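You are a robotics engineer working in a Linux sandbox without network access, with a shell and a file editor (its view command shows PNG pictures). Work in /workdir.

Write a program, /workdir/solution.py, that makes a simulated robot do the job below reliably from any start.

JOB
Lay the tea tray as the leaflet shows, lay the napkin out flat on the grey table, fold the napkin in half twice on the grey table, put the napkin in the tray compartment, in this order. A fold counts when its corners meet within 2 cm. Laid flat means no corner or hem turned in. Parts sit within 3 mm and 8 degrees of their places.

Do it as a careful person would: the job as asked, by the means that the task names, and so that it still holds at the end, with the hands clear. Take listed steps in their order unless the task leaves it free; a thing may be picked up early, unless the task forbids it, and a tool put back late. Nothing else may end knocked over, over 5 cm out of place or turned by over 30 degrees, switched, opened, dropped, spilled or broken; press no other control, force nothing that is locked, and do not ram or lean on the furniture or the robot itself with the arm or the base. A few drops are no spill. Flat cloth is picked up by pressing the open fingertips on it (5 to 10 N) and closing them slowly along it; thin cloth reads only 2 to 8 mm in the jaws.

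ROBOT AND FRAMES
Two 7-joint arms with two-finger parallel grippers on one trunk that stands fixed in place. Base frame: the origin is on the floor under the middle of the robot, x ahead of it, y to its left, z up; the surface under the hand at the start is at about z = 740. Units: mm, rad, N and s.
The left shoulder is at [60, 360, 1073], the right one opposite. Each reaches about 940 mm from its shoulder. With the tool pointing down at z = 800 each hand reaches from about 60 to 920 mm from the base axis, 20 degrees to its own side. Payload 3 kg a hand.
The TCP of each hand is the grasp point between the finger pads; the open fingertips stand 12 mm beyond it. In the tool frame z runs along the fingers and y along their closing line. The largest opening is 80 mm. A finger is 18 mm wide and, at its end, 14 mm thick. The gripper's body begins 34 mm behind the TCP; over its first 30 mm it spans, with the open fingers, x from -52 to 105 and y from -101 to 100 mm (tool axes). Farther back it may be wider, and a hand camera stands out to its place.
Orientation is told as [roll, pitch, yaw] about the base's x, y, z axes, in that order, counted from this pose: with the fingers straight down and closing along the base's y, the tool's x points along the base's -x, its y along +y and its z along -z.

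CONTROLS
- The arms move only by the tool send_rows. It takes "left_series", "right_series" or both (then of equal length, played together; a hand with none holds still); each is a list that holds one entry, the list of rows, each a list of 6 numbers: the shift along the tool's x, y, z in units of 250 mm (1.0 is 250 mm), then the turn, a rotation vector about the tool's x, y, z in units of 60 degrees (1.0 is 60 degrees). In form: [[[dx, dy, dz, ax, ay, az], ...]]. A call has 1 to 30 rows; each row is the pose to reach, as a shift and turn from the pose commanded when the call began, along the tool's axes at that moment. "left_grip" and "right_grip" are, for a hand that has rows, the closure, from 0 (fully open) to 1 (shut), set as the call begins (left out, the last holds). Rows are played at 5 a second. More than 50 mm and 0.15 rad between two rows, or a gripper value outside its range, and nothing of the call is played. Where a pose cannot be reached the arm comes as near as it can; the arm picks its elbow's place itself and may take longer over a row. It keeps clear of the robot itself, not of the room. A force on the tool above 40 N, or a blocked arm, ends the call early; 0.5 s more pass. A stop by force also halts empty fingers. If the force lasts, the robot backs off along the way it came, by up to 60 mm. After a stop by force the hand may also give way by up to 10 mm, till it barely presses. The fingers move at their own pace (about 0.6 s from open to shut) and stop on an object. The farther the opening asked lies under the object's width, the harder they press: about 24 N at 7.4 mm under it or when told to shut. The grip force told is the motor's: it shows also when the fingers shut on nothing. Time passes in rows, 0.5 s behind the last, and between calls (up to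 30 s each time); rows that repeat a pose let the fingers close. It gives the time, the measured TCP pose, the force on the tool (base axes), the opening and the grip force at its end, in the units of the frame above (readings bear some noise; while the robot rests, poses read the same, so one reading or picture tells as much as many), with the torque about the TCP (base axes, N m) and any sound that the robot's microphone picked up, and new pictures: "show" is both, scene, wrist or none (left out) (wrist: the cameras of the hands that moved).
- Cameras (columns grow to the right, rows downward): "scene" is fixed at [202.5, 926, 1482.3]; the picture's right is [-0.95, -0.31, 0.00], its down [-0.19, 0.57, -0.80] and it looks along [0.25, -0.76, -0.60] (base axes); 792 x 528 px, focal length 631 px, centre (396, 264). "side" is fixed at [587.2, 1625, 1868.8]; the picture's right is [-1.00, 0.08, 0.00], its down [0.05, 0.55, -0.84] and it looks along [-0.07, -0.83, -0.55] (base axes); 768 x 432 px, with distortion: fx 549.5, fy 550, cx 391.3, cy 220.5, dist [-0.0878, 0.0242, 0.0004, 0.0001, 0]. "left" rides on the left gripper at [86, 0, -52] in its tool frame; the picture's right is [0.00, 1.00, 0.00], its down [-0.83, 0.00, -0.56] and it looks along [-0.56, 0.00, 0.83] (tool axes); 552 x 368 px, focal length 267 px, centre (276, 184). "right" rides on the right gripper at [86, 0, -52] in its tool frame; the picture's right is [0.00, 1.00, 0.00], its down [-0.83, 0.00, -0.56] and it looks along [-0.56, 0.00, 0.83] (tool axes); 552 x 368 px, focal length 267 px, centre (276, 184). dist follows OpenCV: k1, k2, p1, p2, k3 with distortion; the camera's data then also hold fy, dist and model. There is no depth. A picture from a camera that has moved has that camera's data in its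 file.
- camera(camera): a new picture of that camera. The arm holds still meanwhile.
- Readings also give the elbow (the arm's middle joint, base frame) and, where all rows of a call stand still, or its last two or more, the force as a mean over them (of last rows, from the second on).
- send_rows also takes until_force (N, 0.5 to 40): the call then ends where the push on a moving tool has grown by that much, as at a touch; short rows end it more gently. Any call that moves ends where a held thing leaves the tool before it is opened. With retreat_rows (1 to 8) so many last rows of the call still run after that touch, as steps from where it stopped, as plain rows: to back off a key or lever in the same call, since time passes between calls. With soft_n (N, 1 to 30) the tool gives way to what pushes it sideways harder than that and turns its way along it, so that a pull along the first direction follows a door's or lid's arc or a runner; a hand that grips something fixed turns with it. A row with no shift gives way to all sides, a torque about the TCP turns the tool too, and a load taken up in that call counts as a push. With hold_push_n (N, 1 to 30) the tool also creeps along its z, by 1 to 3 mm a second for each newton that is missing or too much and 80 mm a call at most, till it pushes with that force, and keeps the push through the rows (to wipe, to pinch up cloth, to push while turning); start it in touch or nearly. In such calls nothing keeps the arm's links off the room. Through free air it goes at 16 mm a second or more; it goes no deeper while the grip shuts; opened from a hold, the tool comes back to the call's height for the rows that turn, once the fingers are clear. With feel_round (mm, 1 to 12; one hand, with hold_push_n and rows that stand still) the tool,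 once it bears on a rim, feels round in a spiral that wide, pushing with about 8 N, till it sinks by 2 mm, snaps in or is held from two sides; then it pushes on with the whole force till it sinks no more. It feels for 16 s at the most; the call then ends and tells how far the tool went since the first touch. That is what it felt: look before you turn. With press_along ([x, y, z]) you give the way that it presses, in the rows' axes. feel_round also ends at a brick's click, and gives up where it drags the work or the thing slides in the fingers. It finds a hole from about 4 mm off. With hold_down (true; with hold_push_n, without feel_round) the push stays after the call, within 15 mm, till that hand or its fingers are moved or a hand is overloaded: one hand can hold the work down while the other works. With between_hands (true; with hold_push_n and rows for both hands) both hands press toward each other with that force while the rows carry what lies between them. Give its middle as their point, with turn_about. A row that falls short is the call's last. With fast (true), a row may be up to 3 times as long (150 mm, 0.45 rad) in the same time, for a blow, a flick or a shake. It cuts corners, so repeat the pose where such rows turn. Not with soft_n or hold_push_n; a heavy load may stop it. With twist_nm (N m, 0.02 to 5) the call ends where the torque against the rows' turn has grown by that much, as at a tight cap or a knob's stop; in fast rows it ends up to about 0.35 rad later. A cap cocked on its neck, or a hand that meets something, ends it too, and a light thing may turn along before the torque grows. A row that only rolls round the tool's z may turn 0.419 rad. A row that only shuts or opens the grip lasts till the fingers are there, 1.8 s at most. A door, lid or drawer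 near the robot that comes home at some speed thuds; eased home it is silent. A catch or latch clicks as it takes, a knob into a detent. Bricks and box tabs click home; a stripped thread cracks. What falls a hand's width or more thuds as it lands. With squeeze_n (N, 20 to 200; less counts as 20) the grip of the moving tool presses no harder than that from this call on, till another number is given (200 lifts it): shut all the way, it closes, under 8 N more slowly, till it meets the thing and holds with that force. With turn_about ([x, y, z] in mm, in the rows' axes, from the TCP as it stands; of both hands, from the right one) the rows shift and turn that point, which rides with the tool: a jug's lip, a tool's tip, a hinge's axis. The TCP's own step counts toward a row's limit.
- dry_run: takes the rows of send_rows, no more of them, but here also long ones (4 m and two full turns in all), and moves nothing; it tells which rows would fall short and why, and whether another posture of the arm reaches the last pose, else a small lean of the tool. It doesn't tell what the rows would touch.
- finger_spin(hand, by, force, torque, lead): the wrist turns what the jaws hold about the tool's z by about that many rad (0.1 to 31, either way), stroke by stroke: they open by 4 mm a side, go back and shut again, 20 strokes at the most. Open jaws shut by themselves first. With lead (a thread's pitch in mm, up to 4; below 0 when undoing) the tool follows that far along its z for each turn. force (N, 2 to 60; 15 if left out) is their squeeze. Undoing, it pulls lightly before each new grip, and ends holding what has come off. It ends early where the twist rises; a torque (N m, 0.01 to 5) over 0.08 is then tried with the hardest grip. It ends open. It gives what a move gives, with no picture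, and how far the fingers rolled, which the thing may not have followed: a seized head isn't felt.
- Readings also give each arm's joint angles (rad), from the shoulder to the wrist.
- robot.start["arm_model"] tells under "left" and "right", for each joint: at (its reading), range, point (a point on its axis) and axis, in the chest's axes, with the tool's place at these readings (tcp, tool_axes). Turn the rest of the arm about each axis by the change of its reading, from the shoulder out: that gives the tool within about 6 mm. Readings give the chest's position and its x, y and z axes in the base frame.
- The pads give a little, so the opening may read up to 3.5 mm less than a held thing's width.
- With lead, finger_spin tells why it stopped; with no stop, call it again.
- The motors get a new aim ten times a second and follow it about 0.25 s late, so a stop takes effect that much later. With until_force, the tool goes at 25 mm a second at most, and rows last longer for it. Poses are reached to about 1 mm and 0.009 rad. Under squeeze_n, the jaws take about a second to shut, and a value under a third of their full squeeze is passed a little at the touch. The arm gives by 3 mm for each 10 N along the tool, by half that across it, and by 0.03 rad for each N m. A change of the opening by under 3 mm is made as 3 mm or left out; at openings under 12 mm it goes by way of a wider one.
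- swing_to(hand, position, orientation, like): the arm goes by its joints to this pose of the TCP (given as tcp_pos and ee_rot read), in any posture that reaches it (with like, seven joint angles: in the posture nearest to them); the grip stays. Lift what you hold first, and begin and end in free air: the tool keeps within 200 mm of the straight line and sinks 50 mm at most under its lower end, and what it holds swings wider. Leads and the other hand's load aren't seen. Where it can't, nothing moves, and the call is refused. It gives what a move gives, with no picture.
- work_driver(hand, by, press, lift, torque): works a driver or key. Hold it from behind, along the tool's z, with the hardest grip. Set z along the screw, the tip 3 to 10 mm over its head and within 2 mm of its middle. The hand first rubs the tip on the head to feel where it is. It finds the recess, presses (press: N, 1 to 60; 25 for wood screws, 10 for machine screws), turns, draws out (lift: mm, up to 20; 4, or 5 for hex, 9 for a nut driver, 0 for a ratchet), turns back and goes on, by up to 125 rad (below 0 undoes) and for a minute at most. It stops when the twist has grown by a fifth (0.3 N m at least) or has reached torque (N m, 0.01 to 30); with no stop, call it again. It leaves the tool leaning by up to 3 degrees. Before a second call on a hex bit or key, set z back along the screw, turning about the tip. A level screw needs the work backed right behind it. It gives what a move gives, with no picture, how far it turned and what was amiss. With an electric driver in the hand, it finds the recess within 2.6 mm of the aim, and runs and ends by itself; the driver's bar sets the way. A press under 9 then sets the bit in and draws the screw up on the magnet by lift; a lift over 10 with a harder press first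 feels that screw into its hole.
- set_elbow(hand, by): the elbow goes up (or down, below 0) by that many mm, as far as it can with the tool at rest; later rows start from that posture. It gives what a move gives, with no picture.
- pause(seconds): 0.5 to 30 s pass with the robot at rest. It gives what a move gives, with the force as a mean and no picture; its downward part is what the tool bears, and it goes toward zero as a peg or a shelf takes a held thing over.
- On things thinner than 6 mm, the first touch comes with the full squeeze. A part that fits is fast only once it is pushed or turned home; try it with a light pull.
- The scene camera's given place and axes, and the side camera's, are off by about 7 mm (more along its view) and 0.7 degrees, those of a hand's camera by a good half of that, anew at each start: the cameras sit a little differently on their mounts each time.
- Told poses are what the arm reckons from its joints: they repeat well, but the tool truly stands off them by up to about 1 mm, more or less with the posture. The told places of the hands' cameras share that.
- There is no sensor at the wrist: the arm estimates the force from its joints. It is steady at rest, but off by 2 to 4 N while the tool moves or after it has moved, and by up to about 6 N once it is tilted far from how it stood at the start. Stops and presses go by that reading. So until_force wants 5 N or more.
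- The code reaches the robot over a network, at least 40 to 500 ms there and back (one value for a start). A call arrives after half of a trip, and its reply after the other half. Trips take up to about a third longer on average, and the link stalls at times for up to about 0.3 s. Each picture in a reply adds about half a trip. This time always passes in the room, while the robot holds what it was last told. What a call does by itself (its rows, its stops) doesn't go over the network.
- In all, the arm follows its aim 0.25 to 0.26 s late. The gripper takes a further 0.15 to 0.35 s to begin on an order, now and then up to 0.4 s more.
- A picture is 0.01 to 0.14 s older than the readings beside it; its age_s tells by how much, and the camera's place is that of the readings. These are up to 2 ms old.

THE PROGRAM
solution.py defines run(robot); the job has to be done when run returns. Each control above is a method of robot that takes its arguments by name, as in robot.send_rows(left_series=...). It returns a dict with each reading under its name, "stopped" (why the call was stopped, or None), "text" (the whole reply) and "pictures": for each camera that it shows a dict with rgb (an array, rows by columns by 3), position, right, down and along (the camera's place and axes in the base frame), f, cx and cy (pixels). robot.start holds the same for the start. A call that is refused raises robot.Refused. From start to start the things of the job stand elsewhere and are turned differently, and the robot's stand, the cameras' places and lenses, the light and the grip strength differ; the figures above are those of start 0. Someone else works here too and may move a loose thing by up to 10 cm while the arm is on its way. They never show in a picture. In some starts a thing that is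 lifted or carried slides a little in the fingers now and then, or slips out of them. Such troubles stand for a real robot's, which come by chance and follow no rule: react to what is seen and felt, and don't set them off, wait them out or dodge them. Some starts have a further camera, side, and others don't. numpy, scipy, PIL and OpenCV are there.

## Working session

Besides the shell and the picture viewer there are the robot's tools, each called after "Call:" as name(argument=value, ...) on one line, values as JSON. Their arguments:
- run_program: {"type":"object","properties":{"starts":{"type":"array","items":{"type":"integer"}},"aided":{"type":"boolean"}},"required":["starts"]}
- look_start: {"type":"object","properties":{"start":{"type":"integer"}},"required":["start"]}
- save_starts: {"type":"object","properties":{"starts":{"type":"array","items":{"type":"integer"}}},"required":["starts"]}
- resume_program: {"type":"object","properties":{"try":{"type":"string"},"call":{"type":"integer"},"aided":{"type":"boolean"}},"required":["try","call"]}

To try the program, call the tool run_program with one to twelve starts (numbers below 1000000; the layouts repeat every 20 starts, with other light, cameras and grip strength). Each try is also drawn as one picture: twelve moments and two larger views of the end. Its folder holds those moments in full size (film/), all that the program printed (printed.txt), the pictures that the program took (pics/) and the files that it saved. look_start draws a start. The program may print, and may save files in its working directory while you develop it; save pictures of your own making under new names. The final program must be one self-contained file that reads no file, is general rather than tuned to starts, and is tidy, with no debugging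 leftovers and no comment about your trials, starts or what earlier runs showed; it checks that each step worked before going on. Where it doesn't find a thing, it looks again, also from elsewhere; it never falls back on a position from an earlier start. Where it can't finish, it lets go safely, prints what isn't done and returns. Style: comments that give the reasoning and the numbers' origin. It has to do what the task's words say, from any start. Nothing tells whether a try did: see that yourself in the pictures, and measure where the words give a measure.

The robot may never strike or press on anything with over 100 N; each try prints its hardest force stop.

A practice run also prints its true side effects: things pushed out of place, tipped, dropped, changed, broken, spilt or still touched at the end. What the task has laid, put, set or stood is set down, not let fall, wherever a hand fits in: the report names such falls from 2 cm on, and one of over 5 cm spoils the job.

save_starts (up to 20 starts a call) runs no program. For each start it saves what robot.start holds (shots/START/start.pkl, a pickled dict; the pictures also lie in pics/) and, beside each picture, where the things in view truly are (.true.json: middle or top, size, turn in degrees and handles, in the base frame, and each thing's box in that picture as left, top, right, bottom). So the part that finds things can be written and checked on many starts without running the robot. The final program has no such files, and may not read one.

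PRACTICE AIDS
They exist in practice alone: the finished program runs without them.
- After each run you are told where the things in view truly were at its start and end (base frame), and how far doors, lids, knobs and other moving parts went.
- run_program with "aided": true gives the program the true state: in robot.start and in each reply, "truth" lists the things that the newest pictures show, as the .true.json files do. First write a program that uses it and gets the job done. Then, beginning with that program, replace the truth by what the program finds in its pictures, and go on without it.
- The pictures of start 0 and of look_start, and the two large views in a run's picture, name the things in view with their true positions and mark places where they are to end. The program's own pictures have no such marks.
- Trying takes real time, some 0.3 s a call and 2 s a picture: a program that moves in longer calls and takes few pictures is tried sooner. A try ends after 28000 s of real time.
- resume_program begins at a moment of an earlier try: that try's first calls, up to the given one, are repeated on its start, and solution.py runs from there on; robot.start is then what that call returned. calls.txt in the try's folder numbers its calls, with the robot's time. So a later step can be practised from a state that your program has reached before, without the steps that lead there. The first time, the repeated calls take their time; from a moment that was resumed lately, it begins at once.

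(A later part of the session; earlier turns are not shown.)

View /workdir/v/a.jpg

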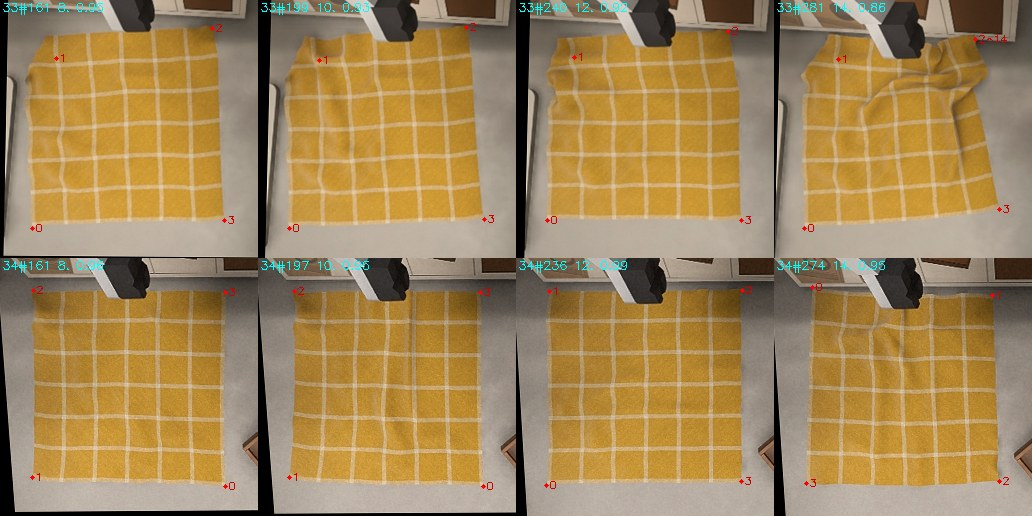

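```bash
cd /workdir && grep -n "^def sample" -A10 src/see.py; sed -n '/^class View/,/^def \|^class [A-UW-Z]/p' src/see.py | head -75; grep -n "def mean_seen" -A5 src/see.py; grep -n "def lay" -A7 src/see.py
```

```text
36:def sample(image, pixels, outside=0.0):
37-    flat = pixels.reshape(-1, 2)[:, ::-1].T
38-    return ndimage.map_coordinates(image, flat, np.float32, order=1, cval=outside).reshape(pixels.shape[:-1])
39-
40-
41-def disc(radius):
42-    return cv2.getStructuringElement(cv2.MORPH_ELLIPSE, (2 * radius + 1,) * 2)
43-
44-
45-def grown(mask, by):
46-    operation = cv2.dilate if by > 0 else cv2.erode
class View:
    """A hand camera's picture, with its colours sorted and its pose corrected by `mount`."""

    def __init__(self, picture, mount):
        axes = np.column_stack([picture["right"], picture["down"], picture["along"]])
        self.told = Pose(vec(*picture["position"]), Rotation.from_matrix(axes).as_matrix())
        self.picture = picture
        self.tool = compose(self.told, inverse(CAMERA))
        self.camera = nudged(self.told, mount)
        self.focal, self.centre = picture["f"], vec(picture["cx"], picture["cy"]) - 0.5
        r, g, b = cv2.split(white_balanced(picture["rgb"]))
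        light = (r + g + b) / 3
        # The dark channel counts the tray's wood as light; the clay channel gives nothing for wood or grey.
        # Colour comes out about half as sharp as light, hence the doubling.
        self.channels = (light, b - 2 * r, 2 * (r - b), 2 * (r - 2.2 * g + 1.2 * b), 2 * (g - r), light)
        self.shape = light.shape
        # Between red (0) and yellow (1), clay lies at 0.2, the tray's wood at 0.44 and the napkin at 0.67.
        self.hue = (g - b) / np.maximum(r - b, 1)
        self.saturation = (r - b) / (r + 12)
        self.greenness = (g - r) / (g + 12)
        self.clear = np.ones(self.shape, bool)

    def project(self, points, camera=None):
        seen = local(camera or self.camera, points)
        return self.centre + self.focal * seen[..., :2] / np.maximum(seen[..., 2:], 5.0)

    def on_level(self, pixels, z):
        rays = at((pixels - self.centre) / self.focal, 1.0) @ self.camera.R.T
        return self.camera.p + rays * (z - self.camera.p[2]) / np.minimum(rays[..., 2:], -0.02)

    def covered_by(self, points):
        mask, ahead = np.zeros(self.shape, np.uint8), points[local(self.camera, points)[:, 2] > 10]
        if len(ahead):
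            cv2.fillConvexPoly(mask, cv2.convexHull(np.round(self.project(ahead)).astype(np.int32)), 1)
        return mask > 0

    def hide(self, points):
        self.clear &= ~grown(self.covered_by(points), 3)

    def hide_fingers(self, opening):
        tip = box((-9.5, 9.5), (0, 14.5), (-6.5, 12))
        shank = np.vstack([box((-9.5, 9.5), (4, 14.5), [-6]), box((-11, 11), (8, 27), (-22, -45))])
        for piece, side in itertools.product((tip, shank), (-1, 1)):
            self.hide(apply(self.tool, (piece + vec(0, opening / 2, 0)) * vec(1, side, 1)))
        return self

    def shows(self, points):
        return sample(self.clear, self.project(points)) > 0.99

    def colour(self, name):
        if name == "green":
            return self.clear & (self.greenness > 0.09)
        if name == "grey":
            return self.clear & (self.saturation < 0.27) & (self.greenness < 0.07)
        if name == "black":
            surround = cv2.morphologyEx(self.channels[DARK], cv2.MORPH_OPEN, np.ones((201, 201), np.uint8))
            usual = np.percentile(self.channels[DARK], 35)  # glare must not make the table beside it count as black
            return self.colour("grey") & (self.channels[DARK] > 0.6 * np.maximum(surround, usual))
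        if name == "steel":
            # Steel mirrors the grey table and shows only by its sharp lights and darks.
            contrast = cv2.morphologyEx(np.log(self.channels[LIGHT]), cv2.MORPH_GRADIENT, disc(3))
            return grown(self.colour("grey"), -5) & (contrast > 0.25)
        low, high, least = {"clay": (-0.2, 0.32, 0.28), "wood": (0.32, 0.55, 0.27), "yellow": (0.55, 0.95, 0.3)}[name]
        tinted = self.clear & (self.hue > low) & (self.hue < high)
        mask = tinted & (self.saturation > least)
        if name == "yellow":  # where two pale stripes cross, the napkin's saturation is down to 0.12
            mask |= tinted & grown(mask, 6) & (self.saturation > np.maximum(0.35 * cv2.dilate(self.saturation, disc(2)), 0.07))
        return mask


# ---------------------------------------------------------------- fitting models to edges

# Points of a model's edges in its own frame, for each the direction in the picture
# in which its channel falls off, and that channel.
Edges = namedtuple("Edges", "points normals channel")
319:def mean_seen(layers):
320-    return np.nansum(layers, 0) / np.maximum(np.isfinite(layers).sum(0), 1)
321-
322-
323-def first(entry):
324-    return entry[0]
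258:    def lay(self, view, image, z):
259-        """The picture at the level z; nan where the camera did not see that."""
260-        return sample(np.where(view.clear, image, np.nan), view.project(at(self.points, z)), np.nan)
261-
262-    def share(self, views, colour, z):
263-        """The share of the views that show this colour, of those that show the place."""
264-        return mean_seen([self.lay(view, view.colour(colour), z) for view in views])
265-
```

```bash
cd /workdir && wc -l src/*.py && cat final.py
```

```text
   616 src/cloth.py
   142 src/cloth_eye.py
   214 src/core.py
    88 src/dev.py
    28 src/job.py
   291 src/parts.py
   289 src/room.py
   328 src/see.py
   243 src/things.py
    23 src/x0.py
    84 src/x1.py
    27 src/xl.py
  2373 total
# final.py : writes the clean solution.py from src/
import re,ast
s=''.join(open('/workdir/src/%s.py'%m).read() for m in 'core see things room parts cloth_eye cloth job'.split())
s=''.join(l for l in s.splitlines(True) if not l.strip().startswith('dbg('))
s=s.replace("except Failed as failure:\n            pass","except Failed:\n            pass")
assert not re.search(r'dbg|SPY|VARIANT',s)
open('/workdir/solution.py','w').write(s); t=ast.parse(s)
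names=[n.id for n in ast.walk(t) if isinstance(n,ast.Name) and isinstance(n.ctx,ast.Load)]+[n.attr for n in ast.walk(t) if isinstance(n,ast.Attribute) and isinstance(n.ctx,ast.Load)]
defs=[n.name for n in ast.walk(t) if isinstance(n,(ast.FunctionDef,ast.ClassDef))]+[n.id for n in ast.walk(t) if isinstance(n,ast.Name) and isinstance(n.ctx,ast.Store)]+[n.attr for n in ast.walk(t) if isinstance(n,ast.Attribute) and isinstance(n.ctx,ast.Store)]
print(len(s.splitlines()),'lines; unused:',sorted(set(defs)-set(names)-{'_','run','__init__'}),'long:',sum(len(l)>140 for l in s.splitlines()))
for f in ast.walk(t):
    if isinstance(f,ast.FunctionDef):
        ld={n.id for n in ast.walk(f) if isinstance(n,ast.Name) and isinstance(n.ctx,ast.Load)}
        un=({a.arg for a in f.args.args}|{n.id for n in ast.walk(f) if isinstance(n,ast.Name) and isinstance(n.ctx,ast.Store)})-ld-{'_','self'}
        if un: print(f.name,un)
```

```bash
cd /workdir && cat src/cloth_eye.py
```

```text
# ---------------------------------------------------------------- seeing the napkin

NAPKIN, PITCH = 315.0, 52.5  # length of its sides, and the distance between its pale stripes
FOLDED = {1: vec(163, 326), 2: vec(163, 163)}  # drawn quite smooth, the sides are 326 mm long
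Flaw = namedtuple("Flaw", "hem width spot outward")
DIAGONALS = vec([1, 1], [-1, 1], [-1, -1], [1, -1])  # far left, near left, near right, far right
Corner = namedtuple("Corner", "tip inward sure")


def line_through(points):
    """A point and the direction of the best line through these points, and how far they stray from it."""
    middle = points.mean(0)
    _, spread, axes = np.linalg.svd(points - middle, full_matrices=False)
    return middle, axes[0] * np.sign(axes[0] @ (points[-1] - points[0])), spread[1] / np.sqrt(len(points))


class Sheet:
    """The napkin as it lies, from views on either side of it."""

    def __init__(self, views, middle, ground=TABLE):
        self.level = ground + 1
        self.chart = chart = Chart(middle, vec(330, 380), 1.0)
        yellow = [chart.lay(view, view.colour("yellow"), self.level) for view in views]
        # What stands up shows at a different place in each view, so only what all of them show is under the cloth.
        mask = grown(grown(mean_seen(np.where(np.isnan(yellow), np.nan, np.greater(yellow, 0.5))) > 0.9, 7), -7)
        contours = cv2.findContours(mask.astype(np.uint8), cv2.RETR_EXTERNAL, cv2.CHAIN_APPROX_NONE)[0]
        if max(map(cv2.contourArea, contours), default=0) < 0.05 * NAPKIN ** 2:  # a heap covers a quarter
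            raise Failed("the napkin is not to be seen")
        contour = max(contours, key=cv2.contourArea)
        self.mask = cv2.drawContours(np.zeros(mask.shape, np.uint8), [contour], 0, 1, -1) > 0
        ring = ndimage.gaussian_filter1d(contour[:, 0, ::-1] * chart.cell + chart.origin, 1.5, axis=0, mode="wrap")
        walked = np.cumsum(norm(ring - np.roll(ring, 1, 0)))
        self.outline = np.column_stack([np.interp(np.arange(1, walked[-1]), walked, column) for column in ring.T])  # anticlockwise, 1 mm apart
        self.spread = self.mask.sum() * (chart.cell / NAPKIN) ** 2
        self.middle = chart.points[self.mask].mean(0)
        self.views = views = [view for view in views if view.shows(at(self.middle, self.level))] or views
        self.plain = [np.nanpercentile(chart.lay(view, view.saturation, self.level)[self.mask], 60) for view in views]
        self.depth = ndimage.distance_transform_edt(self.mask)
        self.handles = self.find_handles()
        self.tips = vec(*(corner.tip for corner in self.handles))
        self.skew = norm(self.tips[0] - self.tips[2]) - norm(self.tips[1] - self.tips[3])
        frame = cv2.minAreaRect(self.outline.astype(np.float32))
        self.frame, self.size = cv2.boxPoints(frame).astype(float), np.sort(frame[1])

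    def excess(self, folds):
        """How much broader or longer it is than a napkin folded exactly; infinite if it has another shape altogether."""
        excess = self.size - FOLDED[folds]
        return excess.max() if abs(excess).max() < 40 and self.mask.sum() > 0.78 * self.size.prod() else np.inf

    def side(self, way):
        """The middle of the frame's side that looks most that way, and the way it looks."""
        middles = (self.frame + np.roll(self.frame, 1, 0)) / 2
        outward = unit(middles - middles.mean(0))
        return max(zip(middles, outward), key=lambda pair: pair[1] @ way)

    def paleness(self, points, outward):
        """0 on plain yellow, 0.5 on a stripe and 1 on the table, in the two views taken farthest `outward`."""
        points = at(points, self.level)
        order = sorted(zip(self.views, self.plain), key=lambda pair: (
            pair[0].shows(points).mean() > 0.9, pair[0].camera.p[:2] @ outward), reverse=True)
        return np.array([np.clip(1 - sample(view.saturation, view.project(points)) / plain, 0, 1) for view, plain in order[:2]])

    def corner_at(self, index):
        """The corner that the outline makes here, and how sure it is that this is one of the napkin's own.

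        Those are square and plain, and along their hems the first stripe comes after a whole pitch.
        """
        tip = self.outline[index]
        ahead, back = (line_through(self.outline.take(index + way * np.arange(3, 18), 0, mode="wrap"))[1] for way in (1, -1))
        angle = (bearing(back) - bearing(ahead)) % (2 * np.pi)
        inward, striped, plain = heading(bearing(ahead) + angle / 2), [], []
        for way in (1, -1):
            start, along, stray = line_through(self.outline.take(index + way * np.arange(8, 48), 0, mode="wrap"))
            within, start = way * across(along), start + along * ((tip - start) @ along)
            hem = self.paleness(start + np.arange(9, 60)[:, None, None] * along + vec(9, 11, 13)[:, None] * within, -within).mean(-1).min(0)
            striped.append(np.clip((hem[36:].max() - hem[:29].max()) / 0.3, -1, 1) * np.clip(2.5 - stray, 0, 1))
            cell = self.paleness(start + box(range(9, 30, 2), range(9, 20, 2)) @ vec(along, within), -along - within)
            plain.append(np.clip(1.5 - cell.max(1).min() / 0.25, 0, 1))
        sure = np.max(np.multiply(striped, plain) * np.minimum(1 + np.flip(striped), 1)) * np.clip((2.35 - angle) / 0.45, 0, 1)
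        return Corner(tip, inward, max(sure, 0.6 * np.clip((1.45 - angle) / 0.3, 0, 1)))

    def corners(self):
        """Where the outline turns most sharply, anticlockwise."""
        ahead, back = (bearing(np.roll(self.outline, -14 * way, 0) - self.outline) for way in (1, -1))
        angles = (back - ahead) % (2 * np.pi)
        sharpest = angles == ndimage.minimum_filter1d(angles, 25, mode="wrap")
        return [self.corner_at(index) for index in np.flatnonzero(sharpest & (angles < 2.95))]

    def find_handles(self):
        """Four corners to spread it by, in the order of DIAGONALS: those that span most, by preference its own."""
        corners = self.corners()
        tips, _, sure = map(np.array, zip(*corners))
        fours = np.array(list(itertools.combinations(range(len(corners)), 4)))
        a, b, c, d = tips[fours.T]
        four = fours[np.argmax(np.sum(across(c - a) * (d - b), 1) * np.prod(1 + 0.6 * sure[fours], 1))]
        four = max((np.roll(four, k) for k in range(4)), key=lambda order: np.sum(tips[order] * DIAGONALS))
        return [corners[k] for k in four]

    def foothold(self, point, depth=12):
        """The nearest spot that is at least `depth` within the outline."""
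        spots = self.chart.points[self.depth > depth]
        return spots[norm(spots - point).argmin()]

    def mirror_line(self, side):
        """Points, 1 mm apart, along the line that halves the side after corner `side`."""
        a, b, c, d = np.roll(self.tips, -side, 0)
        breadth, length = a + d - b - c, c + d - a - b
        line = unit(norm(length) * length - norm(breadth) * across(breadth))
        return self.within(self.tips.mean(0) + np.arange(-200, 200)[:, None] * line)

    def fold_line(self, side):
        """The same line, told more exactly by the middle stripe, which runs 2.5 mm beside it."""
        line, offsets, reach = self.mirror_line(side), np.arange(-22, 23), np.arange(200)[:, None]
        lead, steps = across(line[1] - line[0]), np.arange(len(line))
        pale = sum(self.paleness(line[:, None] + offsets[:, None] * lead, way * lead).mean(0) for way in (1, -1))
        slope, start = siegelslopes(offsets[ndimage.gaussian_filter(pale, (4, 1.5)).argmax(1)][::3], steps[::3])
        stripe = line + np.outer(start + slope * steps, lead)
        ahead, behind = (self.chart.read(self.mask, stripe[:, None] + way * reach * lead).sum(1) for way in (1, -1))
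        return stripe + np.clip(np.median(ahead - behind) / 2, -2.5, 2.5) * lead

    def within(self, line):
        """The points of a line at which a finger, 18 mm wide, stands wholly on the cloth."""
        return line[self.chart.read(self.depth, line) > 11]

    def flaws(self):
        """Places on the outline where cloth is missing: between the hem and its first stripe, or from the width."""
        depths = np.arange(-40, 400)
        for a, b, c, d in (np.roll(self.tips, -side, 0) for side in range(4)):
            steps = np.arange(4, max(norm(b - a) - 3, 5), 3)
            shares = steps[:, None] / norm(b - a)
            ways = unit((1 - shares) * (d - a) + shares * (c - b))
            strip = (a + shares * (b - a))[:, None] + depths[:, None] * ways[:, None]
            cloth = self.chart.read(self.mask, strip) > 0.5
            pale = ndimage.uniform_filter(self.paleness(strip[:, :180], -ways.mean(0)).mean(0), (7, 3), mode="nearest")
            edges = np.minimum(cloth.argmax(1), 110)
            hems = PITCH - 15 - vec(*(profile[edge + 15:edge + 64].argmax() for profile, edge in zip(pale, edges)))
            hems -= np.clip(np.percentile(hems, 30), -3, 3)  # the pattern is 2.5 mm off the napkin's middle
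            widths = (NAPKIN - len(depths) + edges + cloth[:, ::-1].argmax(1)) * (np.minimum(steps, steps[::-1]) > 30)
            yield from (Flaw(hem, width, points[edge], -way)
                        for hem, width, points, edge, way in zip(hems, widths, strip, edges, ways) if hem > 7 or width > 9)
```

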